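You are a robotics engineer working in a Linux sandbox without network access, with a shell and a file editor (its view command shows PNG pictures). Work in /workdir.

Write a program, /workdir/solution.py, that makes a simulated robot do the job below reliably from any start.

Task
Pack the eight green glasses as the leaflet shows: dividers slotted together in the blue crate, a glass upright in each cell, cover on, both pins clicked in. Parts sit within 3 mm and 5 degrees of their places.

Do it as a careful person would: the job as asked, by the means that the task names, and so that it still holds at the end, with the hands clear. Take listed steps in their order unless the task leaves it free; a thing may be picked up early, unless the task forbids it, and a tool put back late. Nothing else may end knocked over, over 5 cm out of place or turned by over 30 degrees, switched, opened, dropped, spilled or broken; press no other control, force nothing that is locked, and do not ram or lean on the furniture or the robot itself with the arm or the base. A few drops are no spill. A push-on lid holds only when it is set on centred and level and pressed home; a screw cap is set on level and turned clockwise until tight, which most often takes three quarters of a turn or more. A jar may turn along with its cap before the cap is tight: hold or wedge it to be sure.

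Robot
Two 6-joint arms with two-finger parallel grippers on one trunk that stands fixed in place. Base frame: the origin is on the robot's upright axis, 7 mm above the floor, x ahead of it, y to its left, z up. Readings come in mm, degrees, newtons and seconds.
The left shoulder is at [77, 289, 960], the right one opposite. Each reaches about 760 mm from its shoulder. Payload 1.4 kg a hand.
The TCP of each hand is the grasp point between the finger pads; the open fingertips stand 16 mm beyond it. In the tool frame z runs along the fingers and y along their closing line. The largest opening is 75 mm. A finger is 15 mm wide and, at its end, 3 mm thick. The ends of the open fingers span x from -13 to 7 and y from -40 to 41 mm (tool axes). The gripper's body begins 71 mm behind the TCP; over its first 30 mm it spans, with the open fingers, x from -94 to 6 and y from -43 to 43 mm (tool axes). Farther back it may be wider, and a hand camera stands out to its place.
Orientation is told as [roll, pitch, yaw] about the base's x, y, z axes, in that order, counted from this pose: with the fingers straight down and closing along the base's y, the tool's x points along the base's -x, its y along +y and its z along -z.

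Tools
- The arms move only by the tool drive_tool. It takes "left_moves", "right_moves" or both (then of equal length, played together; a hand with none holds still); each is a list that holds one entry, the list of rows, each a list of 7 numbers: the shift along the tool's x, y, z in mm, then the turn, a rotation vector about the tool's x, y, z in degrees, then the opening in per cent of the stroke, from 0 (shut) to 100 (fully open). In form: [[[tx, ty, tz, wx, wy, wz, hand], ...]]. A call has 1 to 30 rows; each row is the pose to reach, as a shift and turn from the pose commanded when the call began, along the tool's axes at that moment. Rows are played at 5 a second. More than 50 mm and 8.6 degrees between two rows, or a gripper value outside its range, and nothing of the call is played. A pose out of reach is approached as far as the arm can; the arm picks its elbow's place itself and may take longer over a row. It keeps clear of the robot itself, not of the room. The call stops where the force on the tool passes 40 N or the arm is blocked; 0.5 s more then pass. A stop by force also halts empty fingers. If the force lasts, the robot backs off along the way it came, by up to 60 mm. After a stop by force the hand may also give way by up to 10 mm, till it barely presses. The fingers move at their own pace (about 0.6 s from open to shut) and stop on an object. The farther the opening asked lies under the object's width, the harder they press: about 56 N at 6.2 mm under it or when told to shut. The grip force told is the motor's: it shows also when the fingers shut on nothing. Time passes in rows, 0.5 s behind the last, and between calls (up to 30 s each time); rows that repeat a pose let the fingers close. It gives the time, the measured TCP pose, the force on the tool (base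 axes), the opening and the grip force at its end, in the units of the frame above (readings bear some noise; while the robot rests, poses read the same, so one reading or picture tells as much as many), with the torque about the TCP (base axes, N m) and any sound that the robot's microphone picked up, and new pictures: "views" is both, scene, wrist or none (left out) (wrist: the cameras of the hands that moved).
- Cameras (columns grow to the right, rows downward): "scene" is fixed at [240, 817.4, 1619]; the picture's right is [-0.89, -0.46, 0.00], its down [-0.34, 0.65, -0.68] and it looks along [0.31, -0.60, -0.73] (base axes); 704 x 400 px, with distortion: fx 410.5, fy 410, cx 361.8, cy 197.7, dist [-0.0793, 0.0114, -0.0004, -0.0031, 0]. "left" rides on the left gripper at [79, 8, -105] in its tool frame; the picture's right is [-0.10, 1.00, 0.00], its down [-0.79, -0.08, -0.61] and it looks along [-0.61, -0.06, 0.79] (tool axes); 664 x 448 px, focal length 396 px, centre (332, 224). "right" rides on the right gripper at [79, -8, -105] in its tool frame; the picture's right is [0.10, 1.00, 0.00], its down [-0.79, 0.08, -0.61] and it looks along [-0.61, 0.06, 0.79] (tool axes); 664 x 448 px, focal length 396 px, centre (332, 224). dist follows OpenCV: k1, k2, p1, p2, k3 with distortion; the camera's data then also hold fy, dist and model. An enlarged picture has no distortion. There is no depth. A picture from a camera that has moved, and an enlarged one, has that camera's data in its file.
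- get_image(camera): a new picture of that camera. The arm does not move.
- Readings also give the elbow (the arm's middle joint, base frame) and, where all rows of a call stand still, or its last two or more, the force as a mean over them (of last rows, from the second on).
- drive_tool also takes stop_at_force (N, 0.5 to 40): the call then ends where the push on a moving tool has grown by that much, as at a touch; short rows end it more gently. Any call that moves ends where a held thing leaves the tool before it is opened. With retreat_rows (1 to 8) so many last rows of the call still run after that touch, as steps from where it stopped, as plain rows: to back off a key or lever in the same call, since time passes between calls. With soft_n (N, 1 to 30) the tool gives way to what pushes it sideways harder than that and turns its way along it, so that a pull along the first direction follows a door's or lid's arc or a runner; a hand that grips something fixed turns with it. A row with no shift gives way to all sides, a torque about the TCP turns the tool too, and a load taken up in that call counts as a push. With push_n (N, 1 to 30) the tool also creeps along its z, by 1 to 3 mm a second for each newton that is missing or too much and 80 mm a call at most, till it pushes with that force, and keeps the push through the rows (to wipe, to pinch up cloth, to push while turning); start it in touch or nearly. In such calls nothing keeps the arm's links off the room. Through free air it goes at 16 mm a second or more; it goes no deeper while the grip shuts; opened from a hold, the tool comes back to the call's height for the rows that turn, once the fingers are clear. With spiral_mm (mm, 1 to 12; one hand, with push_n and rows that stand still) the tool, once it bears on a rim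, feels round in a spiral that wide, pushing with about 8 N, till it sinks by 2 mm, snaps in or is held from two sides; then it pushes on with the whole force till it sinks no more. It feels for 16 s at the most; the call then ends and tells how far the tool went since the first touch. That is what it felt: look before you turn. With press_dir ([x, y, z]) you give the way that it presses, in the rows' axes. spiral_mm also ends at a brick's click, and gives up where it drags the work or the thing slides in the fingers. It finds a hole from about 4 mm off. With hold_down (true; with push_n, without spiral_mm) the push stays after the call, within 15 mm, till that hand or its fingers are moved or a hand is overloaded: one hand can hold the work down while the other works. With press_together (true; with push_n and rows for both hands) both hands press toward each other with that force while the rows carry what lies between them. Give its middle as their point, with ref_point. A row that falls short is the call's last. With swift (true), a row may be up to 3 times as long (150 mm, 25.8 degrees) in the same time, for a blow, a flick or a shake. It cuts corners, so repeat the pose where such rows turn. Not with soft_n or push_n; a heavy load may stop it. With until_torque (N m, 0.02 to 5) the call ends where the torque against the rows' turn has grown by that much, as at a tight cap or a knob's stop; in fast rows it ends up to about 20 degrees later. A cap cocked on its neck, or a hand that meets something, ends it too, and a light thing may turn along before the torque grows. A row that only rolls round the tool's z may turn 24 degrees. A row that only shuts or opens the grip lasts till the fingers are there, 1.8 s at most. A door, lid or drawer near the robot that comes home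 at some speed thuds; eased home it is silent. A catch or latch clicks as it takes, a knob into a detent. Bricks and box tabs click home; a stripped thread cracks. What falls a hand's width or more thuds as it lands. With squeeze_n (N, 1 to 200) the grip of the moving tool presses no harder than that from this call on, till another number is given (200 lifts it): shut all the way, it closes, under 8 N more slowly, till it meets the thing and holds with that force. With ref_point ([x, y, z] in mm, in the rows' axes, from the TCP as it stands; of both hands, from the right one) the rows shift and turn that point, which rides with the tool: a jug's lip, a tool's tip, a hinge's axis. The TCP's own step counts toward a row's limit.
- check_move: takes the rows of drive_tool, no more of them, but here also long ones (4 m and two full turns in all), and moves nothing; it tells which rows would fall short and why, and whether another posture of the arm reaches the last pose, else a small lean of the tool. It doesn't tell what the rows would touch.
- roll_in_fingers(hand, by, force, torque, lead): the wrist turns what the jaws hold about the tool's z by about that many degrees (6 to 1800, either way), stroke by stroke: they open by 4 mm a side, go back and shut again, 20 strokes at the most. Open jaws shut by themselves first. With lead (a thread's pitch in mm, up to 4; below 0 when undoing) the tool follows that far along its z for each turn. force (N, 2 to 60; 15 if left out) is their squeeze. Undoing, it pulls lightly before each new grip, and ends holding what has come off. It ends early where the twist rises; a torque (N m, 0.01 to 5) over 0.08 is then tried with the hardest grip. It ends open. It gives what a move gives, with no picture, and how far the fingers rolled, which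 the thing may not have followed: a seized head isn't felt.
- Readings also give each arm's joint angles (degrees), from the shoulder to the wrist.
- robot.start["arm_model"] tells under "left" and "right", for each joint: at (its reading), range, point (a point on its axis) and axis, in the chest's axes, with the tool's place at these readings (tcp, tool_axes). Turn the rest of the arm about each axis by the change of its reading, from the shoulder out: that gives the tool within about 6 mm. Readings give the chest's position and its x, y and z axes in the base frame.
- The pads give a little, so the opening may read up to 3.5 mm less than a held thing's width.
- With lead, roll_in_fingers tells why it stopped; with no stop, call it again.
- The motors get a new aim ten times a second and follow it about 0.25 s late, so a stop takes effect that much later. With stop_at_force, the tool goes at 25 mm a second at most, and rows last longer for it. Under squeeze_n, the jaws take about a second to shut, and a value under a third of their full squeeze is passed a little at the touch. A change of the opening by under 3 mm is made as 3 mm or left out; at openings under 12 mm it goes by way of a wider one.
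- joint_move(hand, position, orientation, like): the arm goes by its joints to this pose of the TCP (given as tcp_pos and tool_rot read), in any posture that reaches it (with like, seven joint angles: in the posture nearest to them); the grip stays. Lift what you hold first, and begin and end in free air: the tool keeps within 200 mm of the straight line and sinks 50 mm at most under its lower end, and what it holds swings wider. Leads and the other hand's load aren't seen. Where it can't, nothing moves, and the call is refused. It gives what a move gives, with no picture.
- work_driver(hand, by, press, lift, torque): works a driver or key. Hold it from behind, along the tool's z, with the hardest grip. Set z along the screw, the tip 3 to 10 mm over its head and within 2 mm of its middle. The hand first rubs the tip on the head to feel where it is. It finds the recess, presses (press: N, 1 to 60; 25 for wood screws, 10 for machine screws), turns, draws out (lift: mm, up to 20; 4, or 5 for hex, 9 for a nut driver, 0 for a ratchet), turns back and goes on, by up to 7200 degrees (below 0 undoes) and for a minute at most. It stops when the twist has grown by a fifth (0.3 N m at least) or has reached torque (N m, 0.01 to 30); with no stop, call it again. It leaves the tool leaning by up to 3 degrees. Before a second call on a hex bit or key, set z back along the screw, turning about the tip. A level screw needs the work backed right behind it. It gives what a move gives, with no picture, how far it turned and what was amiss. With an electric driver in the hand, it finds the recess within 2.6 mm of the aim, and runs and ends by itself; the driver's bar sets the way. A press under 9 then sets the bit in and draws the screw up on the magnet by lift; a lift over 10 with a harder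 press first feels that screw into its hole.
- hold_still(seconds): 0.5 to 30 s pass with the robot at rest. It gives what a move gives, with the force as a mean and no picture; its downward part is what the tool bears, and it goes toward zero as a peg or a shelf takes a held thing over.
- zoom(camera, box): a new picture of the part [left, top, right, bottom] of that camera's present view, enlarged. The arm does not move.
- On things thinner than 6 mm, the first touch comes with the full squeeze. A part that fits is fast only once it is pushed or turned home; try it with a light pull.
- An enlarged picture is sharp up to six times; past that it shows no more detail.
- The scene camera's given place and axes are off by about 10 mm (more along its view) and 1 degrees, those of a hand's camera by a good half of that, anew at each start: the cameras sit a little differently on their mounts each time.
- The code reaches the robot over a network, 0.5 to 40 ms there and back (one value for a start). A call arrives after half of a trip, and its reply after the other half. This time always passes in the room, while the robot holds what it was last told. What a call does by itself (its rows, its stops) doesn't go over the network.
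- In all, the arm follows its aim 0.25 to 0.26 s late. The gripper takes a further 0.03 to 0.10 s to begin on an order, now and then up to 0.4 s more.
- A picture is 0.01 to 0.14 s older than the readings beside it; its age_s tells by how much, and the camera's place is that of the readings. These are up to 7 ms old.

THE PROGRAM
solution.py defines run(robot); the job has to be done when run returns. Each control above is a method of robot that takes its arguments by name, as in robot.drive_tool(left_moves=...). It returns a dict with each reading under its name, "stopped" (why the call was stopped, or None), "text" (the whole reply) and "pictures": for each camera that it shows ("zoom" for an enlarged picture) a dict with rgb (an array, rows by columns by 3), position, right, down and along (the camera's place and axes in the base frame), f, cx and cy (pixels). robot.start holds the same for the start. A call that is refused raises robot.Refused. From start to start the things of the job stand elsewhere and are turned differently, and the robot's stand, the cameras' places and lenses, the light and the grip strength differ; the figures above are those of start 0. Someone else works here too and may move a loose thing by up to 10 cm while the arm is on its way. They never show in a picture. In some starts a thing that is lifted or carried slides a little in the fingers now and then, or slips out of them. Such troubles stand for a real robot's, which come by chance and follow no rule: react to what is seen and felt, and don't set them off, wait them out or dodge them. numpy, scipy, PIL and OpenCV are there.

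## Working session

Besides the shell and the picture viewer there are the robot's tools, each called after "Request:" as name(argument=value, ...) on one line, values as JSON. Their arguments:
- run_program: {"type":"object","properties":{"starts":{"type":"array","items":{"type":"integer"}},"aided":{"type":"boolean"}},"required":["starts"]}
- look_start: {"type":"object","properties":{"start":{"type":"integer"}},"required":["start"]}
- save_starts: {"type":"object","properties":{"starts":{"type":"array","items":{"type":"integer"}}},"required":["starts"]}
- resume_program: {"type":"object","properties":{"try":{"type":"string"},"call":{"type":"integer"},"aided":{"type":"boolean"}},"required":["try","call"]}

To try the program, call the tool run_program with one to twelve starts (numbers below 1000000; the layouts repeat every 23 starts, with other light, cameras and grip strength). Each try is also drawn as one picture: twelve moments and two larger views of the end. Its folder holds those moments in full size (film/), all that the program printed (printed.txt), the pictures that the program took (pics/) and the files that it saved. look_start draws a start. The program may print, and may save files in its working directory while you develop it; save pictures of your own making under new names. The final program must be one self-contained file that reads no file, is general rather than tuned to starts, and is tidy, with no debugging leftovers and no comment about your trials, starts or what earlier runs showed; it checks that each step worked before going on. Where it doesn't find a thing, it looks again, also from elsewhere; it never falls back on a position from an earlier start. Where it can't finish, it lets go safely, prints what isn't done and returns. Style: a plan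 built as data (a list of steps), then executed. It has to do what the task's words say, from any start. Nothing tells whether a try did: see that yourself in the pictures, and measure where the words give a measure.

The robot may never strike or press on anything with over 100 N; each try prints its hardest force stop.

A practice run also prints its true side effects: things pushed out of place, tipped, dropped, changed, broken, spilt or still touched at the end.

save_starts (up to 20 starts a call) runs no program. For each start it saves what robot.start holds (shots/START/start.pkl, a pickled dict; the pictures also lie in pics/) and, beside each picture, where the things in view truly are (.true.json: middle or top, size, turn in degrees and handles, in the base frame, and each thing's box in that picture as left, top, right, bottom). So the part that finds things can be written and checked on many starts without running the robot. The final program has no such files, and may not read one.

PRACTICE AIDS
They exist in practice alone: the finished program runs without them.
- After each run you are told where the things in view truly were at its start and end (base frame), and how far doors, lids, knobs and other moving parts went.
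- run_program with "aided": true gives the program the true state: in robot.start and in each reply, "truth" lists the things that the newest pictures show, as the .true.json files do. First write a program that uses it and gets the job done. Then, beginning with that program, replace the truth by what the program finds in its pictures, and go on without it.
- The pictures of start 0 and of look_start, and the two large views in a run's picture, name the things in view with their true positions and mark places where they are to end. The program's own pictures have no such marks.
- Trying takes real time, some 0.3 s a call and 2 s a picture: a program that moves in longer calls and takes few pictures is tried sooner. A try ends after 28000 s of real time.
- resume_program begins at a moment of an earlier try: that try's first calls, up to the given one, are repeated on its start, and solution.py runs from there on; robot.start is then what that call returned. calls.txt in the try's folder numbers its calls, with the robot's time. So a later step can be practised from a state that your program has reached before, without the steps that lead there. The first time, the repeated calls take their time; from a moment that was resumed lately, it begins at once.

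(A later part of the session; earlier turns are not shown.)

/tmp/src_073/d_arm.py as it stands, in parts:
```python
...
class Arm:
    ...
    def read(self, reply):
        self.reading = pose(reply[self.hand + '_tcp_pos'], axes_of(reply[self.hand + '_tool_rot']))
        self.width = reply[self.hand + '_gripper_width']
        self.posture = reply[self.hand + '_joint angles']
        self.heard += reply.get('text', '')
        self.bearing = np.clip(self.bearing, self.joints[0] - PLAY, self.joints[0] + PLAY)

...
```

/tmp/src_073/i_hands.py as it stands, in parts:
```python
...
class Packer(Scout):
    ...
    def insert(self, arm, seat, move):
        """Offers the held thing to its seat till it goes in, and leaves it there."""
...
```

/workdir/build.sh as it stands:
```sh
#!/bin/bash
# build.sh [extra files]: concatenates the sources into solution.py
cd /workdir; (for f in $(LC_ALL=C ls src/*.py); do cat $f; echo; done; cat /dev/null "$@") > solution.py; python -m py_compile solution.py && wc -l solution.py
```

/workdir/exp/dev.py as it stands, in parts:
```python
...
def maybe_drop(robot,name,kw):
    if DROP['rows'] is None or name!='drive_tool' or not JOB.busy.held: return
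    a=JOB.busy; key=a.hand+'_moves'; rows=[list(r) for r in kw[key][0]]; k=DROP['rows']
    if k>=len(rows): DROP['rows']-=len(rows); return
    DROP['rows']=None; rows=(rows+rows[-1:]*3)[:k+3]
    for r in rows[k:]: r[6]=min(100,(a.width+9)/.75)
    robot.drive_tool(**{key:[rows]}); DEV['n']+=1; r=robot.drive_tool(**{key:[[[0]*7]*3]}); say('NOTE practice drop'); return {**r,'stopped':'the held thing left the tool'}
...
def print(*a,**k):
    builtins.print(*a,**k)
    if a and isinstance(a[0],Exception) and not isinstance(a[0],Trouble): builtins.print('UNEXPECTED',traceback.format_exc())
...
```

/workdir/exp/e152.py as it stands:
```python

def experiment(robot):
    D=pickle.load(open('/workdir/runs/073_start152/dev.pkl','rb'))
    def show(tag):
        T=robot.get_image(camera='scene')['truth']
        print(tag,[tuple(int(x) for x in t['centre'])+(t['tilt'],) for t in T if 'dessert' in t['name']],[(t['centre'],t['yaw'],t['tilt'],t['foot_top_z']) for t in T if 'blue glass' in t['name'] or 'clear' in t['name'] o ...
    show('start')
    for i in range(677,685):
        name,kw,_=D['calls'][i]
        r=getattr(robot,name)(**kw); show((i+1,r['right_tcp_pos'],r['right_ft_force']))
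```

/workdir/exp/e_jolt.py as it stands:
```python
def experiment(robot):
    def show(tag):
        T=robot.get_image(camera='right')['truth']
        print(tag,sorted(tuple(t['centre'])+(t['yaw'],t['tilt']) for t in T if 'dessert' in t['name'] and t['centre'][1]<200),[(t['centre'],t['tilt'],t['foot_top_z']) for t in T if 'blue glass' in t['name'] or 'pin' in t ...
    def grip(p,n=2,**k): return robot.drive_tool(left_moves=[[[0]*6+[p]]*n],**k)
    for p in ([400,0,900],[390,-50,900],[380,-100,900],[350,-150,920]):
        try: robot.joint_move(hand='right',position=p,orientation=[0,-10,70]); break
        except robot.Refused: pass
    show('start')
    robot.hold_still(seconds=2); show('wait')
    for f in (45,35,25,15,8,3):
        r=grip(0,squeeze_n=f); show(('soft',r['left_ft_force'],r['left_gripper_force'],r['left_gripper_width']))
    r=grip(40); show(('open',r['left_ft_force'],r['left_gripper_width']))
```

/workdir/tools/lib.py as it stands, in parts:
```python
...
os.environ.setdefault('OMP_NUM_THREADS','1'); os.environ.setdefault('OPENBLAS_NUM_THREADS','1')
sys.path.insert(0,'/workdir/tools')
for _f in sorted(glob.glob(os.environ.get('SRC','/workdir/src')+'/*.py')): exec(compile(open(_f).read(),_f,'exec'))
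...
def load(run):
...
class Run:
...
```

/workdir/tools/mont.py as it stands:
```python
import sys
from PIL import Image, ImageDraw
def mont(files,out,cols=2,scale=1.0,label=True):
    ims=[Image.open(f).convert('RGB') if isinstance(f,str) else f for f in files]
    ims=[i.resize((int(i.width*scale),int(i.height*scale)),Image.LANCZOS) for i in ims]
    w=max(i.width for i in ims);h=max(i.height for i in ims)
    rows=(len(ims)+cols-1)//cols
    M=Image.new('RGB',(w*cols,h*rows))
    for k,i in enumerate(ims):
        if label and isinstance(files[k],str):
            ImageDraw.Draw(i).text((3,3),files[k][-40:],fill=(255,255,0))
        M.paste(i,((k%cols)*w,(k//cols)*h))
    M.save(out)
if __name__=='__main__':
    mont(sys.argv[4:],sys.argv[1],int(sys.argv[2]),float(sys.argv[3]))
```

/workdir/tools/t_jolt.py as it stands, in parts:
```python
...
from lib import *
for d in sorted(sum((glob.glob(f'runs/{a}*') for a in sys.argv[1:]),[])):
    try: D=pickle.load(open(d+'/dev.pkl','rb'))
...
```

```bash
cd /workdir && sed -i 's/range(677,685)/range(682,685)/; s/show(.start.)/show(("start",robot.start["right_tcp_pos"]))/' exp/e152.py && ./build.sh exp/dev.py exp/e152.py; cat > /tmp/a.py <<'E'
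import sys; sys.path.insert(0,'/workdir/tools')
from lib import *
for d in sorted(sum((glob.glob(f'runs/{a}*') for a in ('049','052','062','071','073')),[])):
    try: D=pickle.load(open(d+'/dev.pkl','rb'))
    except Exception: continue
    C=D['calls']; out=[]
    n0=[p['n'] for p in D['pics'] if p['held']=='cover']
    if not n0: continue
    last={}
    for i in range(n0[-1]+3,len(C)):
        name,kw,r=C[i]
        if name!='drive_tool': continue
        h='left' if 'left_moves' in kw else 'right'
        rows=np.array(kw[h+'_moves'][0]); p=last.get(h)
        if p is not None and abs(rows[:,:6]).max()<1e-6 and 17<p[h+'_gripper_width']<22 and r[h+'_gripper_width']>23:
            sn=any('snap' in C[j][2].get('text','') for j in range(i-4,i))
            big=abs(np.array(C[i-1][1][h+'_moves'][0][-1][:3])).max()>30
            if big: out.append('%d%s %.1f/%.1f'%(i+1,'S' if sn else '',np.linalg.norm(np.subtract(r[h+'_tcp_pos'],p[h+'_tcp_pos'])),np.linalg.norm(np.subtract(r[h+'_ft_force'],p[h+'_ft_force']))))
        last[h]=r
    print(d[5:],out)
E
python3 /tmp/a.py
```

```text
2517 solution.py
049_start101 ['617 0.7/1.4', '694 3.6/3.2']
049_start102 ['677 1.2/1.7', '738 0.7/3.1']
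049_start103 ['679 0.8/1.5', '786 0.3/1.7']
049_start105 ['680 0.5/2.0', '730 0.8/1.5']
049_start106 ['743 1.1/6.6', '865 1.0/2.5']
049_start107 ['687 2.6/5.8', '760 1.5/2.2']
049_start108 ['690 2.5/3.8', '738 0.9/0.9']
049_start109 ['702 1.3/1.0', '781 0.1/2.1']
049_start110 ['737 1.1/0.9', '834 0.5/1.3']
049_start111 ['633S 1.7/3.9', '696 0.7/1.3']
052_start104 ['713 0.6/4.8', '795 2.5/2.8']
052_start112 ['751 2.9/5.4', '825 0.7/4.5']
052_start113 ['681 0.2/1.4', '792 1.6/4.2']
052_start114 ['591 0.7/1.8', '668 0.2/1.3']
052_start115 ['666 0.5/2.0', '734 1.4/3.1']
052_start116 ['616 0.5/0.9', '687 0.7/0.8']
052_start117 ['843 0.2/1.3', '921 2.1/2.4']
052_start118 ['653 0.4/0.6', '725S 0.4/1.3']
052_start119 ['619 0.1/2.0', '729 2.5/1.3']
052_start120 ['745 0.4/6.9', '813 0.2/2.3']
052_start121 ['628S 2.1/3.9', '676 0.7/1.0']
062_start123 ['657 0.4/1.6', '752 1.2/0.9']
062_start125 ['623 0.3/3.1', '670 0.2/0.7']
062_start126 ['683 0.1/0.5', '760 0.4/0.5']
062_start127 ['681 1.0/2.2', '754 0.5/2.5']
062_start128 ['775 2.2/4.2']
062_start129 ['690 3.4/6.7', '770 0.6/1.5']
062_start130 ['681 1.5/2.3', '756 0.1/1.7']
062_start131 ['724 4.7/0.9']
062_start132 ['757 0.8/3.5', '826 0.7/1.2']
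062_start133 ['810 1.8/0.9', '901 1.2/1.7']
062_start134 ['721 2.0/1.7', '784 0.6/0.8']
071_start135 ['727S 0.6/3.0', '778 0.5/2.3']
071_start136 ['634 0.3/1.2', '723 1.4/1.9']
071_start137 ['737S 1.0/1.4', '792 2.7/2.0']
071_start138 ['653 1.2/3.4', '828 0.3/1.3']
071_start139 ['659 0.5/1.5', '746 0.2/3.0']
071_start140 ['604 2.6/1.9', '674 1.1/2.9']
071_start141 ['624 0.3/2.1', '700 0.9/2.2']
071_start142 ['613 1.7/3.2', '687 0.4/1.3']
071_start143 []
071_start144 ['651 1.1/2.1', '727 1.6/1.6']
071_start145 ['710 0.5/3.8', '758 0.1/1.1']
071_start146 ['699 0.2/1.6', '793S 2.6/4.1']
073_start143 ['590 2.0/7.1']
073_start147 ['614 0.5/2.4', '706 1.4/1.7']
073_start148 ['668 2.2/1.7', '735 1.5/2.5']
073_start149 ['632 0.8/0.9', '707 0.2/0.9']
073_start150 ['631 0.4/1.8', '705 2.7/3.6']
073_start151 ['719 0.8/7.4']
073_start152 ['683S 3.3/7.2', '745 1.8/3.3']
073_start154 ['713 0.8/3.4', '763 0.5/1.6']
073_start155 ['605 0.8/1.2', '678 0.9/1.7']
073_start157 ['793S 2.6/2.1', '831 1.8/1.1']
```

Request:
resume_program(try="073_start152", call=682, aided=true)

```text
start 152: the program ran to its end; ended at 908 s after 7 calls; force stops 0; side effects: none; picture: runs/075_start152/film.png
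truly, at the start (base frame, mm): blue glass crate middle [425.0, 174.0, 754.0], turned 117.0 degrees; long divider middle [403.0, 535.0, 759.0], turned 12.0 degrees; short divider middle [468.0, 592.0, 759.0], turned 12.0 degrees; short divider middle [321.0, 561.0, 759.0], turned 12.0 degrees; short divider middle [386.0, 617.0, 759.0], turned 12.0 degrees; green dessert glass middle [614.0, -34.0, 772.0], turned -77.0 degrees; green dessert glass middle [632.0, -112.0, 772.0], turned -77.0 degrees; green dessert glass middle [650.0, -190.0, 772.0], turned -77.0 degrees; green dessert glass middle [536.0, -53.0, 772.0], turned -77.0 degrees; green dessert glass middle [554.0, -131.0, 772.0], turned -77.0 degrees; green dessert glass middle [572.0, -208.0, 772.0], turned -77.0 degrees; green dessert glass middle [458.0, -71.0, 772.0], turned -77.0 degrees; green dessert glass middle [386.0, -127.0, 769.0], turned -156.0 degrees; clear crate cover middle [423.0, 441.0, 771.0], turned 12.0 degrees; red locking pin middle [525.0, -246.0, 748.0], turned -71.0 degrees; red locking pin middle [481.0, -140.0, 748.0], turned 155.0 degrees
truly, at the end (base frame, mm): blue glass crate middle [425.0, 174.0, 754.0], turned 117.0 degrees; long divider middle [425.0, 174.0, 755.0], turned -63.0 degrees; short divider middle [396.0, 230.0, 755.0], turned 27.0 degrees; short divider middle [425.0, 173.0, 755.0], turned 27.0 degrees; green dessert glass middle [464.0, 161.0, 768.0], turned -44.0 degrees; green dessert glass middle [383.0, 185.0, 768.0], turned -26.0 degrees; green dessert glass middle [495.0, 104.0, 768.0], turned -30.0 degrees; green dessert glass middle [436.0, 218.0, 768.0], turned -53.0 degrees; green dessert glass middle [412.0, 132.0, 768.0], turned -32.0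 degrees; green dessert glass middle [442.0, 77.0, 768.0], turned -18.0 degrees; green dessert glass middle [410.0, 270.0, 768.0], turned -48.0 degrees; green dessert glass middle [358.0, 243.0, 768.0], turned -133.0 degrees; clear crate cover middle [426.0, 173.0, 799.0], turned -63.0 degrees; red locking pin middle [494.0, 38.0, 776.0], turned -82.0 degrees; red locking pin middle [481.0, -140.0, 748.0], turned 156.0 degrees; glass board middle [540.0, -134.0, 743.0], turned -77.0 degrees
```

```bash
cd /workdir && cut -c1-520 runs/075_start152/out.txt; cat > /tmp/a.py <<'E'
import sys; sys.path.insert(0,'/workdir/tools')
from lib import *
for run,a,b in (('062_start128',697,707),('049_start111',627,635),('071_start146',787,795),('073_start157',787,795),('052_start121',622,630)):
    D=pickle.load(open('runs/'+run+'/dev.pkl','rb')); print(run)
    for i in range(a,b):
        name,kw,r=D['calls'][i]
        if name=='drive_tool':
            h='left' if 'left_moves' in kw else 'right'
            rows=kw[h+'_moves'][0]
            print(i+1,len(rows),np.array(rows[-1]).round(0),r[h+'_tcp_pos'],r[h+'_tool_rot'],r[h+'_ft_force'],r[h+'_gripper_width'],'SNAP'*('snap' in r['text']))
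E
python3 /tmp/a.py
```

```text
('start', [496.4, 37.6, 794.2]) [(464, 161, 768, 0), (383, 185, 768, 0), (495, 104, 768, 0), (436, 218, 768, 0), (412, 132, 768, 0), (442, 77, 768, 0), (410, 270, 768, 0), (358, 243, 768, 0)] [([425.0, 174.0, 754.0], 117.0, 0, [731.0, 777.0]), ([426.0, 173.0, 799.0], -63.0, 0, [767.0, 832.0]), ([494.0, 38.0, 776.0], -82.0, 2, [755.0, 797.0])]
(683, [494.5, 36.7, 791.8], [-1.8, 0.4, 0.4]) [(464, 161, 768, 0), (383, 185, 768, 0), (495, 104, 768, 0), (436, 218, 768, 0), (412, 132, 768, 0), (442, 77, 768, 0), (410, 270, 768, 0), (358, 243, 768, 0)] [([425.0, 174.0, 754.0], 117.0, 0, [731.0, 777.0]), ([426.0, 173.0, 799.0], -63.0, 0, [767.0, 832.0]), ([494.0, 38.0, 776.0], -82.0, 1, [755.0, 797.0])]
(684, [494.1, 34.6, 838.3], [0.1, 0.3, -0.4]) [(464, 161, 768, 0), (383, 185, 768, 0), (495, 104, 768, 0), (436, 218, 768, 0), (412, 132, 768, 0), (442, 77, 768, 0), (410, 270, 768, 0), (358, 243, 768, 0)] [([425.0, 174.0, 754.0], 117.0, 0, [731.0, 777.0]), ([426.0, 173.0, 799.0], -63.0, 0, [767.0, 832.0]), ([494.0, 38.0, 776.0], -82.0, 1, [755.0, 797.0])]
(685, [494.4, 6.5, 898.3], [2.6, 0.7, -0.1]) [(464, 161, 768, 0), (383, 185, 768, 0), (495, 104, 768, 0), (436, 218, 768, 0), (412, 132, 768, 0), (442, 77, 768, 0), (410, 270, 768, 0), (358, 243, 768, 0)] [([425.0, 174.0, 754.0], 117.0, 0, [731.0, 777.0]), ([426.0, 173.0, 799.0], -63.0, 0, [767.0, 832.0]), ([494.0, 38.0, 776.0], -82.0, 1, [755.0, 797.0])]
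[7 908s p-1] cpu 0
062_start128
699 5 [14. -2. 19.  0. -0. -1.  0.] [355.6, 361.7, 790.0] [2.7, -38.8, -60.6] [-2.1, 0.4, 7.0] 19.5 
700 6 [ 5. -9. -4.  1.  2. -1.  0.] [355.0, 362.7, 790.0] [2.5, -38.8, -60.6] [-0.2, -1.5, 5.6] 19.5 
701 5 [ 9. -8.  2.  1.  2. -1.  0.] [354.1, 361.5, 789.4] [2.4, -38.4, -60.9] [0.7, 1.8, 5.0] 19.5 
702 5 [ 9. -8.  3.  1.  2. -1.  0.] [353.8, 361.7, 787.9] [2.4, -38.3, -60.9] [0.6, 0.2, 10.4] 19.5 
703 8 [-27.  25. -10.  -4.  -6.   4.   0.] [355.5, 361.9, 789.3] [2.9, -38.7, -61.2] [0.1, 0.9, 0.0] 19.5 
704 2 [ 0.  0.  0.  0.  0.  0. 40.] [355.0, 362.0, 789.2] [2.8, -38.7, -61.1] [-0.4, 0.4, 0.0] 29.6 
705 6 [-34.   4. -42.  -1.  -0.   0.  40.] [354.6, 361.6, 838.7] [2.8, -38.7, -61.2] [0.5, 0.5, -1.5] 29.6 
706 13 [-58.   8. -22.  -2.  67. -17. 100.] [376.5, 338.5, 895.1] [3.3, 27.3, -42.2] [-2.9, 0.7, 0.9] 74.9 
049_start111
628 5 [-18.   0.  12.  -0.  -0.  -1.   0.] [410.8, 191.1, 820.0] [14.5, 57.9, 109.6] [-2.0, 1.3, 3.1] 19.4 
629 7 [-10.   4.   0.  -0.  -4.  -1.   0.] [410.3, 191.7, 816.4] [13.6, 56.8, 108.6] [1.0, -0.5, 0.8] 19.4 
630 7 [-19.   2.   8.  -1.  -4.  -1.   0.] [410.5, 192.7, 812.8] [12.9, 56.1, 107.9] [-0.6, -1.1, 6.8] 19.4 
631 7 [-18.   3.   9.  -1.  -4.  -1.   0.] [411.1, 192.8, 809.1] [13.2, 55.9, 108.1] [0.2, -0.6, 8.8] 19.4 
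632 12 [ 44. -10. -25.   2.  10.   2.   0.] [412.2, 192.1, 811.4] [12.9, 56.8, 108.1] [1.8, 1.4, -0.9] 19.4 SNAP
633 2 [ 0.  0.  0.  0.  0.  0. 47.] [410.5, 192.3, 811.4] [13.6, 56.5, 108.4] [-0.7, -1.5, -0.2] 35.4 
634 6 [ 47.   3. -29.  -0.   1.   0.  47.] [413.8, 191.6, 862.6] [13.9, 56.5, 108.6] [4.0, 3.0, -2.1] 35.4 
635 7 [ 66.  15. -64.   3. -31.   1. 100.] [409.7, 210.1, 952.9] [5.7, 26.2, 101.0] [1.0, 1.6, -0.1] 75.0 
071_start146
788 5 [-16.   3.  12.   0.   0.  -1.   0.] [320.3, 309.9, 813.6] [-2.2, 55.0, 98.2] [-0.7, 0.5, 2.5] 19.1 
789 6 [-9.  1. -0. -1. -3.  2.  0.] [319.2, 310.9, 810.5] [-2.4, 54.4, 97.8] [0.4, -2.4, 6.0] 19.1 
790 6 [-16.   3.   6.  -1.  -3.   1.   0.] [318.6, 311.4, 807.6] [-2.5, 53.8, 97.3] [-0.7, -0.7, 9.3] 19.5 
791 6 [-15.   2.   6.  -1.  -3.   1.   0.] [318.0, 311.5, 803.1] [-2.8, 53.5, 96.8] [-2.0, -1.1, 11.0] 19.1 SNAP
792 10 [ 34.  -7. -16.   2.   9.  -4.   0.] [317.7, 310.0, 806.1] [-2.4, 54.3, 97.3] [-2.2, -1.9, -1.3] 19.1 
793 2 [ 0.  0.  0.  0.  0.  0. 44.] [319.0, 311.5, 804.4] [-3.2, 53.9, 96.8] [1.2, -0.3, 0.4] 33.0 
794 6 [ 42.   0. -31.   0.   0.   0.  44.] [317.9, 310.8, 853.4] [-3.0, 54.1, 97.0] [1.1, 0.9, -0.7] 33.0 
795 7 [ 30. -10. -55.  -8. -31.   1. 100.] [320.2, 339.4, 912.2] [3.4, 22.8, 95.1] [2.3, 2.2, -0.3] 74.9 
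073_start157
788 5 [-19.  -6.  11.   0.  -0.   0.   0.] [414.9, 188.1, 817.8] [14.8, 59.9, 111.6] [-3.2, 2.9, 7.0] 19.6 
789 7 [-7.  7. -0. -1. -4. -1.  0.] [413.1, 187.8, 813.4] [12.9, 57.0, 109.5] [1.5, 1.1, 4.2] 19.6 
790 7 [-20.   3.   9.  -1.  -4.  -1.   0.] [413.0, 188.1, 807.0] [11.9, 56.0, 108.5] [-1.6, -0.7, 6.7] 19.6 
791 7 [-21.   3.  10.  -1.  -4.  -1.   0.] [413.0, 188.3, 801.1] [12.0, 55.9, 108.5] [-0.5, 1.2, 10.7] 19.6 SNAP
792 12 [ 43. -12. -24.   2.  11.   2.   0.] [413.5, 187.6, 804.1] [12.9, 56.9, 109.2] [-2.1, 0.2, 1.8] 19.6 
793 2 [ 0.  0.  0.  0.  0.  0. 47.] [416.1, 188.0, 803.9] [12.4, 56.9, 109.2] [-0.6, 0.8, 0.4] 34.7 
794 6 [ 47.  -1. -30.   0.   1.   0.  47.] [421.1, 188.7, 853.5] [12.7, 57.0, 109.5] [0.1, -0.5, -0.4] 34.7 
795 7 [ 38.  13. -45.   1. -32.   1. 100.] [413.4, 203.6, 911.4] [5.9, 26.4, 102.0] [0.3, 0.0, -1.7] 74.7 
052_start121
623 5 [-17.  -1.  13.  -0.   0.   0.   0.] [389.6, 172.8, 820.4] [-1.0, 59.4, 81.3] [-1.9, 1.6, 3.4] 19.7 
624 6 [-10.   7.   2.  -1.  -3.   0.   0.] [388.5, 173.1, 817.0] [-2.2, 58.8, 80.0] [1.5, 0.9, 3.1] 19.4 
625 6 [-17.   5.   8.  -1.  -3.   0.   0.] [388.0, 173.6, 813.8] [-2.9, 58.2, 79.3] [-0.4, -1.3, 7.4] 19.4 
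626 6 [-17.   5.   8.  -1.  -3.   0.   0.] [388.4, 174.1, 808.1] [-2.6, 57.9, 79.4] [-1.2, -0.7, 10.8] 19.4 SNAP
627 12 [ 38. -16. -22.   4.   9.  -1.   0.] [388.9, 173.0, 811.0] [-2.4, 58.7, 79.8] [-1.2, -0.5, -0.4] 19.4 
628 2 [ 0.  0.  0.  0.  0.  0. 45.] [389.9, 173.3, 809.2] [-3.1, 58.2, 79.1] [1.9, 1.4, -1.7] 33.3 
629 6 [ 44.  -1. -29.   0.   0.   0.  45.] [388.7, 174.0, 857.0] [-2.8, 58.3, 79.5] [0.7, 0.1, -1.1] 33.3 
630 8 [ 40.   7. -46.   4. -32. -13. 100.] [382.9, 195.9, 917.3] [4.3, 26.0, 95.7] [-1.2, 0.3, -0.5] 75.1 
```

```bash
cd /workdir && cat > /tmp/a.py <<'E'
import sys,re; sys.path.insert(0,'/workdir/tools')
from lib import *
rows=[]
for d in sorted(sum((glob.glob(f'runs/{a}*') for a in ('049','052','062','071','073')),[])):
    try: D=pickle.load(open(d+'/dev.pkl','rb'))
    except Exception: continue
    L=open(d+'/out.txt').read().split('\n'); C=D['calls']
    for i,l in enumerate(L):
        if 'press -> 12' in l and i+1<len(L) and 'offer ->' in L[i+1]:
            n=int(re.match(r'\[(\d+)',l)[1]); h=float(L[i+1].split()[-1]); ok='True' in L[i+1]
            hand='left' if 'left_moves' in C[n-1][1] else 'right'
            z=[C[n-1-k][2].get(hand+'_tcp_pos',[0,0,np.nan])[2] for k in (4,3,2,1,0)]
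            t=next((x for x in L[i:i+14] if 'insert -> TRUE' in x),'')
            m=re.findall(r'-?\d+\.\d*',t.split('TRUE')[-1])
            sn=any('snap' in C[j][2].get('text','') for j in range(n-3,n+2))
            f=[x for x in L[i+2:i+60] if 'press ->' in x or 'snap' in x or 'click_in ->' in x]; k=next((j for j,x in enumerate(f) if 'snap' in x),None)
            F=f[k+1].split('->')[1].split()[0] if k is not None and not sn and 'press' in f[k+1] else '-'
            rows.append((h+z[3]-z[4],d[5:],np.round(np.array(z)-z[-1]+h,1),'ok' if ok else 'NO',m[2:4],'SNAP'*sn,'F',F,'pitch',C[n-1][2][hand+'_tool_rot'][1]))
for r in sorted(rows,key=lambda r:r[0]): print(*r[1:])
E
python3 /tmp/a.py | sed 's/_start/:/; s/[][,'"'"']//g; s/  */ /g'
```

```text
049:105 nan 3.4 0.8 -3.8 -8.3 ok 5. 3. F 18 pitch 63.5
073:149 nan 5.9 4.1 -1.5 -4.2 ok 4. 1. F 15 pitch 54.3
049:101 nan 4.9 3.8 -1. -5.2 ok 4. 1. F 12 pitch 51.5
049:108 nan 7.3 5. -1. -4.2 ok 4. 2. F 21 pitch 64.4
073:151 nan 7.6 5.4 -0.9 -4.2 ok 4. 1. F 18 pitch 56.8
049:109 nan 6.2 5.4 -0.8 -3.2 ok 3. 0. F 12 pitch 53.7
049:102 nan 6.4 4.8 -0.7 -3.5 ok 5. 2. F 21 pitch 53.6
073:147 nan 6. 4.8 -0.7 -4.4 ok 4. 1. F 15 pitch 52.2
052:119 7.5 7.3 2. -0.6 2.3 ok 4. 2. F 18 pitch -34.3
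052:117 nan 5.6 4.4 -0.6 -3.9 ok 4. 2. F 15 pitch 54.2
071:140 nan 5.7 4.5 -0.5 -3.7 ok 5. 1. F 15 pitch 55.3
049:105 nan 6.2 4. -0.5 -3.3 ok 4. 1. F 15 pitch 49.4
071:146 nan 5.6 2.5 -0.4 -4.9 ok -0. 1. SNAP F - pitch 53.5
073:147 nan 6.7 5.3 -0.4 -3. ok 4. 1. F 18 pitch 49.5
052:112 nan 4.9 2.1 -0.4 -2.3 ok 4. 1. F - pitch 0.3
052:118 nan 6.3 3. -0.3 -4.7 ok 0. 0. SNAP F - pitch 52.7
071:135 nan 7.3 3.2 -0.2 -5.5 ok 0. 2. SNAP F - pitch -0.9
073:152 nan 8.8 5.9 -0.1 -6. ok 0. 1. SNAP F - pitch 53.5
062:129 nan 7.6 5.4 -0. -2.6 ok 5. 1. F 21 pitch 52.8
052:119 7.5 7.3 3. 0. 2.9 ok 4. 4. F 21 pitch -49.7
062:123 nan 6.6 5.6 0. -3.1 ok 3. 1. F 15 pitch 54.6
052:121 nan 6.7 3.3 0.1 -5.6 ok 0. 1. SNAP F - pitch 57.9
071:137 nan 7.9 6. 0.3 -5.5 ok 0. 1. SNAP F - pitch 52.3
062:130 nan 8.5 5.8 0.4 -2.5 ok 5. 0. F 18 pitch 56.0
062:128 nan 8.5 6.4 0.5 -2.6 ok 5. 1. F 15 pitch 56.2
071:145 nan 6.7 3.6 0.5 -3.6 ok 1. 1. F 8 pitch 52.0
049:101 nan 8.2 6.4 0.6 -1.6 ok 5. 0. F 18 pitch 44.9
071:142 nan 8.4 6.2 0.6 -2.3 ok 5. 2. F 18 pitch 55.7
062:123 nan 7.7 6.4 0.7 -2.4 ok 4. 1. F 15 pitch 57.8
062:130 nan 8.8 6.9 0.7 -2. ok 4. 1. F 12 pitch 53.5
049:102 nan 7.3 5.3 0.8 -0.8 ok 5. 3. F 21 pitch 60.4
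052:104 nan 9.5 7.4 1. -2. ok 4. 0. F 15 pitch 55.8
071:139 nan 5.1 3.4 1.1 -1. ok 5. 1. F 18 pitch 56.4
073:148 nan 8.3 6.6 1.1 -1.3 ok 4. 1. F 15 pitch 57.9
071:138 nan 8. 6.8 1.2 -1. ok 5. 1. F - pitch 53.4
073:155 nan 8.5 7.2 1.2 -1.5 ok 5. 0. F 18 pitch 56.6
062:126 nan 8.7 7.1 1.2 -0.9 ok 4. 2. F 21 pitch 53.8
049:111 nan 8.5 4.9 1.3 -2.4 ok 0. 1. SNAP F - pitch 55.9
062:134 nan 7.8 6.3 1.3 -1.8 ok 4. 2. F 15 pitch 57.1
071:139 nan 9.6 8.2 1.4 -1. ok 4. 1. F 15 pitch 56.4
049:106 nan 7.2 5.5 1.4 -2.4 ok 2. 1. F 12 pitch 55.2
062:127 nan 9. 7. 1.5 -1.8 ok 5. 2. F 18 pitch 55.2
049:103 nan 7.6 6.9 1.6 -0.5 ok 5. 1. F 21 pitch 42.7
049:107 nan 9.3 7.2 1.6 -1.4 ok 4. 1. F 21 pitch 56.1
062:126 nan 7.4 6.1 1.6 -1.2 ok 4. 1. F 18 pitch 48.0
049:106 nan 8.8 6.8 1.7 -1.6 ok 5. 2. F 30 pitch 53.7
062:132 nan 7.9 6.8 1.7 -0.9 ok 5. 1. F 18 pitch 54.0
073:149 nan 8.5 7.1 1.7 -0.8 ok 4. 0. F 18 pitch 52.3
052:112 nan 8.5 7.8 1.9 -0.6 ok 5. 0. F 21 pitch 55.0
052:115 nan 7.6 6.8 1.9 -1.1 ok 3. 1. F 15 pitch 62.2
073:150 nan 9.3 7.2 1.9 -1.4 ok 5. 2. F 24 pitch 53.9
062:125 nan 8.9 6.9 2.1 -0.1 ok 4. 1. F 18 pitch 58.2
062:133 nan 8.9 5.8 2.1 -0.9 ok 4. 2. F 12 pitch 50.2
073:157 nan 12.9 8.5 2.1 -3.8 ok 0. 1. SNAP F - pitch 55.9
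071:135 nan 8.9 7.6 2.2 -0.1 ok 5. 1. F 18 pitch 49.4
052:121 nan 8.1 7.2 2.2 -0.5 ok 4. 2. F 18 pitch 54.9
071:138 nan 11.7 7.2 2.2 -0.8 ok 4. 2. F 18 pitch 44.7
071:144 nan 8.9 7.5 2.2 0.2 ok 5. 1. F 18 pitch 55.9
071:145 nan 8.7 7.3 2.3 -0.2 ok 4. 1. F 18 pitch 56.7
062:133 nan 9.9 8.5 2.5 0.2 ok 4. 3. F 21 pitch 56.3
071:141 nan 9.1 8.1 2.5 -0.3 ok 5. 1. F 18 pitch 53.1
052:118 nan 8.9 7.8 2.6 0.6 ok 5. 0. F 18 pitch 55.5
049:110 nan 8.8 6.9 2.7 -0.9 ok 5. 2. F 24 pitch 54.8
052:120 nan 8.2 7.9 2.7 1. ok 5. 2. F 18 pitch -12.9
062:127 nan 8.3 5. 2.7 0.6 ok 4. 1. F 15 pitch -1.0
071:141 nan 8.2 7.3 2.7 0.1 ok 4. 1. F 18 pitch 55.5
052:115 nan 9.3 8.3 2.9 0.6 ok 5. 1. F 21 pitch 52.8
073:154 nan 9.7 8.6 2.9 0. ok 5. 1. F 18 pitch 56.2
049:109 nan 8.8 7.9 3.1 1. ok 5. 0. F 21 pitch 44.3
073:155 nan 8.8 7.8 3.3 0.3 ok 6. 0. F 21 pitch 53.9
062:132 nan 10.2 8.2 3.3 1. ok 5. 1. F 18 pitch 56.5
062:125 nan 9.7 8.5 3.4 0.2 ok 4. 2. F 18 pitch 53.6
073:148 nan 8.4 8.1 3.4 1.4 ok 5. 1. F 15 pitch -14.1
052:117 nan 9.3 8.1 3.4 1.2 ok 4. 3. F 18 pitch 59.1
073:150 nan 8.1 7.1 3.4 1.2 ok 5. 2. F 15 pitch -0.2
049:103 nan 10.6 9.1 3.5 0.6 ok 4. 3. F 24 pitch 54.6
071:146 nan 7.8 6. 3.5 -2.1 ok 6. 2. F 18 pitch 56.7
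062:131 nan 8.4 5.8 3.7 -2.2 ok 5. 1. F 21 pitch 54.6
049:110 nan 6.8 6.1 3.9 -0.7 ok 5. 2. F 21 pitch 48.0
073:151 nan 5.5 5.4 3.9 2.5 ok 4. 1. F 15 pitch -49.2
073:154 nan 5.3 5.1 4. 2.6 ok 5. 1. F 12 pitch -45.9
073:152 nan 8.5 8.3 4.1 1.1 ok 5. 1. F 21 pitch 55.8
049:108 nan 5.5 4.9 4.3 3.6 ok 3. 2. F 15 pitch -49.6
071:136 nan 9.4 8.3 4.3 1.6 ok 2. 2. F 12 pitch -47.3
052:113 nan 5.9 5.8 4.4 2.5 ok 5. 1. F 18 pitch -33.0
052:116 nan 5. 4.7 4.4 3.8 ok 6. 1. F 21 pitch -31.6
073:143 nan 9.5 9. 4.4 3.1 ok 5. 2. F 21 pitch -14.8
062:131 nan 5.5 5.2 4.5 3.6 ok 4. 2. F 15 pitch -46.4
073:143 nan 9.7 9.4 4.5 2.6 ok 5. 3. F 24 pitch -13.2
071:140 nan 8. 6.8 4.6 -0.8 ok 6. 2. F 24 pitch 57.8
052:116 nan 11.8 10.4 4.9 1.8 ok 4. 2. F 24 pitch -53.8
071:137 nan 9.1 7.4 5.1 -0.7 ok 5. 1. F 18 pitch 54.8
052:104 nan 10.8 10.5 5.2 2.8 ok 4. 1. F 18 pitch 0.9
049:107 nan 8.3 7.2 5.3 -0.3 ok 5. 1. F 21 pitch 54.5
071:144 nan 7. 6.4 5.7 2.2 ok 6. 2. F 21 pitch -44.7
073:157 nan 9.5 9.1 5.9 2.2 ok 6. 0. F 21 pitch -52.8
062:134 nan 9.5 9.2 6. 2.4 ok 5. 2. F 21 pitch -52.7
062:129 nan 10.9 10.3 6.1 3.5 ok 5. 3. F 21 pitch 56.2
062:128 nan 7.1 7.1 6.5 5. ok 5. 0. F 18 pitch -38.3
052:120 nan 16.3 11.3 6.6 5.3 ok 5. 2. F 18 pitch -13.5
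071:136 nan 8.5 8.1 6.6 2.2 ok 5. 1. F 18 pitch -32.4
049:111 20.6 9.3 8.9 7.2 2.1 ok 5. 2. F 18 pitch -47.9
071:142 nan 8.9 8.6 7.4 1.5 ok 6. 0. F 21 pitch -32.4
052:114 nan 10.7 10. 7.5 3.3 ok 5. 1. F 24 pitch -47.5
052:113 nan 10.9 10.2 8.2 4. ok 5. 0. F 18 pitch -46.0
052:114 19.6 11.4 10.3 8.8 -12.3 ok F - pitch 56.8
071:138 nan 12.3 11.8 10.9 10.3 NO F 18 pitch 46.1
071:138 nan 12.4 11.9 11. 10.5 NO F 18 pitch 46.1
052:120 nan 13.4 13.1 12.6 12.2 NO F - pitch -12.7
052:104 nan 14. 13.8 12.7 12.1 NO F - pitch -0.9
052:120 nan 13.2 13.3 12.8 12.3 NO F 18 pitch -12.9
052:120 nan 13.1 13.4 12.9 12.5 NO F 18 pitch -12.7
052:120 nan 13.1 13.5 13. 12.2 NO 5. 2. F 18 pitch -13.0
073:151 nan 13.1 13.3 13.3 12.8 NO F 15 pitch -38.9
052:120 nan 13.7 13.8 13.4 13.2 NO F 18 pitch -13.0
073:143 nan 14.1 13.8 13.6 13.4 NO 5. 2. F 21 pitch -15.2
073:154 nan 14.6 14. 13.7 14.1 NO F 12 pitch -45.4
073:154 nan 14.7 14.1 13.9 13.8 NO F 12 pitch -45.8
073:143 nan 14.2 14.2 14. 13.8 NO F 21 pitch -15.1
052:104 nan 14.5 14.6 14. 13.2 NO F 18 pitch -0.4
052:104 nan 14.5 14.6 14. 13.2 NO F 18 pitch -0.5
052:104 nan 15. 14.8 14.1 13.4 NO 4. 1. F 18 pitch 0.1
052:113 nan 15.5 15. 14.1 13.6 NO F 18 pitch -47.4
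073:143 nan 14.2 14.4 14.1 13.9 NO F 21 pitch -15.3
073:143 nan 14.7 14.7 14.6 13.9 NO F 21 pitch -15.2
```

```bash
cd /workdir && cat > exp/e152.py <<'E'

def experiment(robot):
    def show(tag):
        T=robot.get_image(camera='scene')['truth']
        print(tag,[tuple(int(x) for x in t['centre'])+(t['tilt'],) for t in T if 'dessert' in t['name']],[(t['centre'],t['yaw'],t['tilt'],t['foot_top_z']) for t in T if 'blue glass' in t['name'] or 'clear' in t['name'] or 'locking' in t['name']])
    show(('start',robot.start['right_tcp_pos'],robot.start['left_tcp_pos']))
    for k in range(3): robot.hold_still(seconds=0.5); show(k)
E
./build.sh exp/dev.py exp/e152.py
```

```text
2514 solution.py
```

Request:
resume_program(try="073_start152", call=681, aided=true)

```text
start 152: the program ran to its end; ended at 903 s after 7 calls; force stops 0; side effects: crate pin is still touched; picture: runs/076_start152/film.png
truly, at the start (base frame, mm): blue glass crate middle [425.0, 174.0, 754.0], turned 117.0 degrees; long divider middle [403.0, 535.0, 759.0], turned 12.0 degrees; short divider middle [468.0, 592.0, 759.0], turned 12.0 degrees; short divider middle [321.0, 561.0, 759.0], turned 12.0 degrees; short divider middle [386.0, 617.0, 759.0], turned 12.0 degrees; green dessert glass middle [614.0, -34.0, 772.0], turned -77.0 degrees; green dessert glass middle [632.0, -112.0, 772.0], turned -77.0 degrees; green dessert glass middle [650.0, -190.0, 772.0], turned -77.0 degrees; green dessert glass middle [536.0, -53.0, 772.0], turned -77.0 degrees; green dessert glass middle [554.0, -131.0, 772.0], turned -77.0 degrees; green dessert glass middle [572.0, -208.0, 772.0], turned -77.0 degrees; green dessert glass middle [458.0, -71.0, 772.0], turned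 -77.0 degrees; green dessert glass middle [386.0, -127.0, 769.0], turned -156.0 degrees; clear crate cover middle [423.0, 441.0, 771.0], turned 12.0 degrees; red locking pin middle [525.0, -246.0, 748.0], turned -71.0 degrees; red locking pin middle [481.0, -140.0, 748.0], turned 155.0 degrees
truly, at the end (base frame, mm): blue glass crate middle [425.0, 174.0, 754.0], turned 117.0 degrees; long divider middle [425.0, 174.0, 755.0], turned -63.0 degrees; short divider middle [454.0, 116.0, 755.0], turned 27.0 degrees; short divider middle [396.0, 230.0, 755.0], turned 27.0 degrees; short divider middle [425.0, 173.0, 755.0], turned 27.0 degrees; green dessert glass middle [464.0, 161.0, 768.0], turned -44.0 degrees; green dessert glass middle [383.0, 185.0, 768.0], turned -26.0 degrees; green dessert glass middle [495.0, 104.0, 768.0], turned -30.0 degrees; green dessert glass middle [436.0, 218.0, 768.0], turned -53.0 degrees; green dessert glass middle [412.0, 132.0, 768.0], turned -32.0 degrees; green dessert glass middle [442.0, 77.0, 768.0], turned -18.0 degrees; green dessert glass middle [410.0, 270.0, 768.0], turned -48.0 degrees; green dessert glass middle [358.0, 243.0, 768.0], turned -133.0 degrees; clear crate cover middle [426.0, 173.0, 799.0], turned -63.0 degrees; red locking pin middle [494.0, 38.0, 776.0], turned -82.0 degrees; red locking pin middle [481.0, -140.0, 748.0], turned 156.0 degrees
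```

```bash
cd /workdir; cut -c1-560 runs/076_start152/out.txt
```

```text
('start', [495.6, 36.4, 790.5], [124.1, 545.1, 976.7]) [(464, 161, 768, 0), (383, 185, 768, 0), (495, 104, 768, 0), (436, 218, 768, 0), (412, 132, 768, 0), (442, 77, 768, 0), (410, 270, 768, 0), (358, 243, 768, 0)] [([425.0, 173.0, 754.0], 117.0, 0, [731.0, 777.0]), ([426.0, 173.0, 799.0], -63.0, 0, [767.0, 832.0]), ([494.0, 38.0, 776.0], -82.0, 3, [754.0, 797.0]), ([481.0, -140.0, 748.0], 156.0, 87, [733.0, 764.0])]
0 [(464, 161, 768, 0), (383, 185, 768, 0), (495, 104, 768, 0), (436, 218, 768, 0), (412, 132, 768, 0), (442, 77, 768, 0), (410, 270, 768, 0), (358, 243, 768, 0)] [([425.0, 173.0, 754.0], 117.0, 0, [731.0, 777.0]), ([426.0, 173.0, 799.0], -63.0, 0, [767.0, 832.0]), ([494.0, 38.0, 776.0], -82.0, 3, [754.0, 797.0]), ([481.0, -140.0, 748.0], 156.0, 87, [733.0, 764.0])]
1 [(464, 161, 768, 0), (383, 185, 768, 0), (495, 104, 768, 0), (436, 218, 768, 0), (412, 132, 768, 0), (442, 77, 768, 0), (410, 270, 768, 0), (358, 243, 768, 0)] [([425.0, 174.0, 754.0], 117.0, 0, [731.0, 777.0]), ([426.0, 173.0, 799.0], -63.0, 0, [767.0, 832.0]), ([494.0, 38.0, 776.0], -82.0, 3, [754.0, 797.0]), ([481.0, -140.0, 748.0], 156.0, 87, [733.0, 764.0])]
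2 [(464, 161, 768, 0), (383, 185, 768, 0), (495, 104, 768, 0), (436, 218, 768, 0), (412, 132, 768, 0), (442, 77, 768, 0), (410, 270, 768, 0), (358, 243, 768, 0)] [([425.0, 174.0, 754.0], 117.0, 0, [731.0, 777.0]), ([426.0, 173.0, 799.0], -63.0, 0, [767.0, 832.0]), ([494.0, 38.0, 776.0], -82.0, 2, [754.0, 797.0]), ([481.0, -140.0, 748.0], 156.0, 87, [733.0, 764.0])]
[7 903s p-1] cpu 0
```

Request:
resume_program(try="062_start128", call=699, aided=true)

```text
start 128: the program ran to its end; ended at 982 s after 7 calls; force stops 0; side effects: crate pin is still touched; picture: runs/077_start128/film.png
truly, at the start (base frame, mm): blue glass crate middle [484.0, 236.0, 754.0], turned 149.0 degrees; long divider middle [420.0, 583.0, 759.0], turned 15.0 degrees; short divider middle [482.0, 643.0, 759.0], turned 15.0 degrees; short divider middle [336.0, 605.0, 759.0], turned 15.0 degrees; short divider middle [398.0, 665.0, 759.0], turned 15.0 degrees; green dessert glass middle [596.0, 2.0, 772.0], turned -79.0 degrees; green dessert glass middle [632.0, -68.0, 772.0], turned 55.0 degrees; green dessert glass middle [627.0, -155.0, 772.0], turned -79.0 degrees; green dessert glass middle [526.0, 10.0, 772.0], turned 27.0 degrees; green dessert glass middle [551.0, -87.0, 772.0], turned 21.0 degrees; green dessert glass middle [549.0, -171.0, 772.0], turned -79.0 degrees; green dessert glass middle [410.0, 1.0, 772.0], turned 38.0 degrees; green dessert glass middle [433.0, -93.0, 772.0], turned -170.0 degrees; clear crate cover middle [444.0, 490.0, 772.0], turned 15.0 degrees; red locking pin middle [395.0, -195.0, 743.0], turned 130.0 degrees; red locking pin middle [431.0, -194.0, 761.0], turned -79.0 degrees
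truly, at the end (base frame, mm): blue glass crate middle [391.0, 211.0, 754.0], turned 102.0 degrees; long divider middle [391.0, 211.0, 755.0], turned -78.0 degrees; green dessert glass middle [441.0, 124.0, 768.0], turned -58.0 degrees; green dessert glass middle [427.0, 186.0, 768.0], turned 96.0 degrees; green dessert glass middle [368.0, 172.0, 768.0], turned -52.0 degrees; green dessert glass middle [414.0, 248.0, 768.0], turned 30.0 degrees; green dessert glass middle [356.0, 236.0, 768.0], turned -17.0 degrees; green dessert glass middle [341.0, 299.0, 768.0], turned 131.0 degrees; clear crate cover middle [390.0, 211.0, 800.0], turned -78.0 degrees; red locking pin middle [395.0, -195.0, 743.0], turned 131.0 degrees; divider board middle [427.0, 554.0, 741.0], turned -75.0 degrees; teal t-shirt middle [754.0, 273.0, 775.0], its own corners (two of the hem, then the upper outer ends) [[664.0, 244.0, 735.0], [760.0, 294.0, 733.0], [705.0, 129.0, 743.0], [673.0, 316.0, 732.0]], the middle of its top edge [869.0, 267.0, 736.0], 12% lying open; packing leaflet middle [743.0, 604.0, 864.0], turned -74.0 degrees
```

```bash
cd /workdir; head -1 runs/077_start128/out.txt | cut -c1-560; awk '/^\[69[0-9] /,/^\[70[89] /' runs/062_start128/out.txt | cut -c1-160 | head -24; ls -d runs/06[3-9]* runs/070*; cat > /tmp/a.py <<'E'
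import sys; sys.path.insert(0,'/workdir/tools')
from lib import *
R=Run('runs/062_start128')
for k in (208,209):
    print(k,[tuple(int(x) for x in t['centre'])+(t['tilt'],) for t in R.P[k]['truth'] if any(s in t['name'] for s in('dessert','blue','cover','pin'))])
E
python3 /tmp/a.py
```

```text
('start', [126.0, -544.2, 977.0], [355.5, 361.8, 790.0]) [(441, 124, 768, 0), (427, 186, 768, 0), (368, 172, 768, 0), (414, 248, 768, 0), (356, 236, 768, 0), (383, 111, 768, 0), (341, 299, 768, 0), (401, 311, 768, 0)] [([391.0, 211.0, 754.0], 102.0, 0, [731.0, 777.0]), ([390.0, 212.0, 800.0], -78.0, 0, [767.0, 832.0]), ([395.0, -195.0, 743.0], 131.0, 94, [729.0, 756.0]), ([358.0, 361.0, 783.0], -76.0, 1, [761.0, 804.0])]
[693 975s p206]   fit see_held 1.00 64 [ 0.1  0.  -0.1  0.1 -0.5 -0.1]
[693 975s p206] see_held -> width 19.5 true-est [-2.2 -1.7 -0.6] yaw -18.0 tilt 1/0.4
[693 975s p206]   fit see_crate 0.66 138 [ 0.3 -0.2  1.3  0.1 -0.2  0. ]
[695 976s p207]   fit see_held 0.95 60 [-0.   0.  -0.1  0.   0.2 -0. ]
[695 976s p207] see_held -> width 19.5 true-est [-1.5 -1.9  0.4] yaw -18.0 tilt 1/0.3
[695 976s p207]   fit see_crate 0.75 152 [ 0.7 -0.3 -0.1  0.1 -0.  -0. ]
[698 977s p208]   fit see_held 0.97 62 [-0. -0.  0. -0.  0.  0.]
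[698 977s p208] see_held -> width 19.5 true-est [-0.9 -2.  -0.4] yaw -17.9 tilt 1/0.3
[698 977s p208]   fit see_crate 0.74 150 [-0.1  0.1 -0.2 -0.  -0.   0.1]
[701 982s p208] press -> 8 [353.  358.  796.3] [0.7, 1.8, 5.0]
[702 984s p208] press -> 12 [352.7 358.2 794.8] [0.6, 0.2, 10.4]
[702 984s p208] offer -> True (0, 0, 0) 5.0
[707 992s p209]   fit see_crate 0.89 149 [-4.4 -0.4 -0.7 -0.6  0.5 -0. ]
[707 992s p209]   fit seat_seen 1.00 42 [-0.  -0.1  1.8  0.7 -0.1  0. ]
[707 992s p209] insert -> TRUE [array([-0.2, -1.3,  5. ,  0. ])]
[707 992s p209] CLICK_IN call 707 cpu 52
[709 995s p210]   fit see_crate 0.79 112 [-0.2  0.9 -0.  -0.3  0.2  0. ]
runs/063_start128
runs/064_start128
runs/065_start128
runs/066_start128
runs/067_start128
runs/068_start128
runs/069_start128
runs/070_start128
208 [(391, 211, 754, 0), (441, 124, 768, 0), (427, 186, 768, 0), (368, 172, 768, 0), (414, 248, 768, 0), (356, 236, 768, 0), (383, 111, 768, 0), (341, 299, 768, 0), (401, 311, 768, 0), (390, 212, 800, 0), (395, -195, 743, 94), (357, 361, 795, 1)]
209 [(391, 212, 754, 0), (441, 128, 768, 0), (427, 189, 768, 0), (368, 173, 768, 0), (414, 249, 768, 0), (356, 236, 768, 0), (382, 114, 768, 0), (341, 298, 768, 0), (401, 311, 768, 0), (391, 212, 800, 0), (395, -195, 743, 94), (358, 361, 781, 0)]
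```

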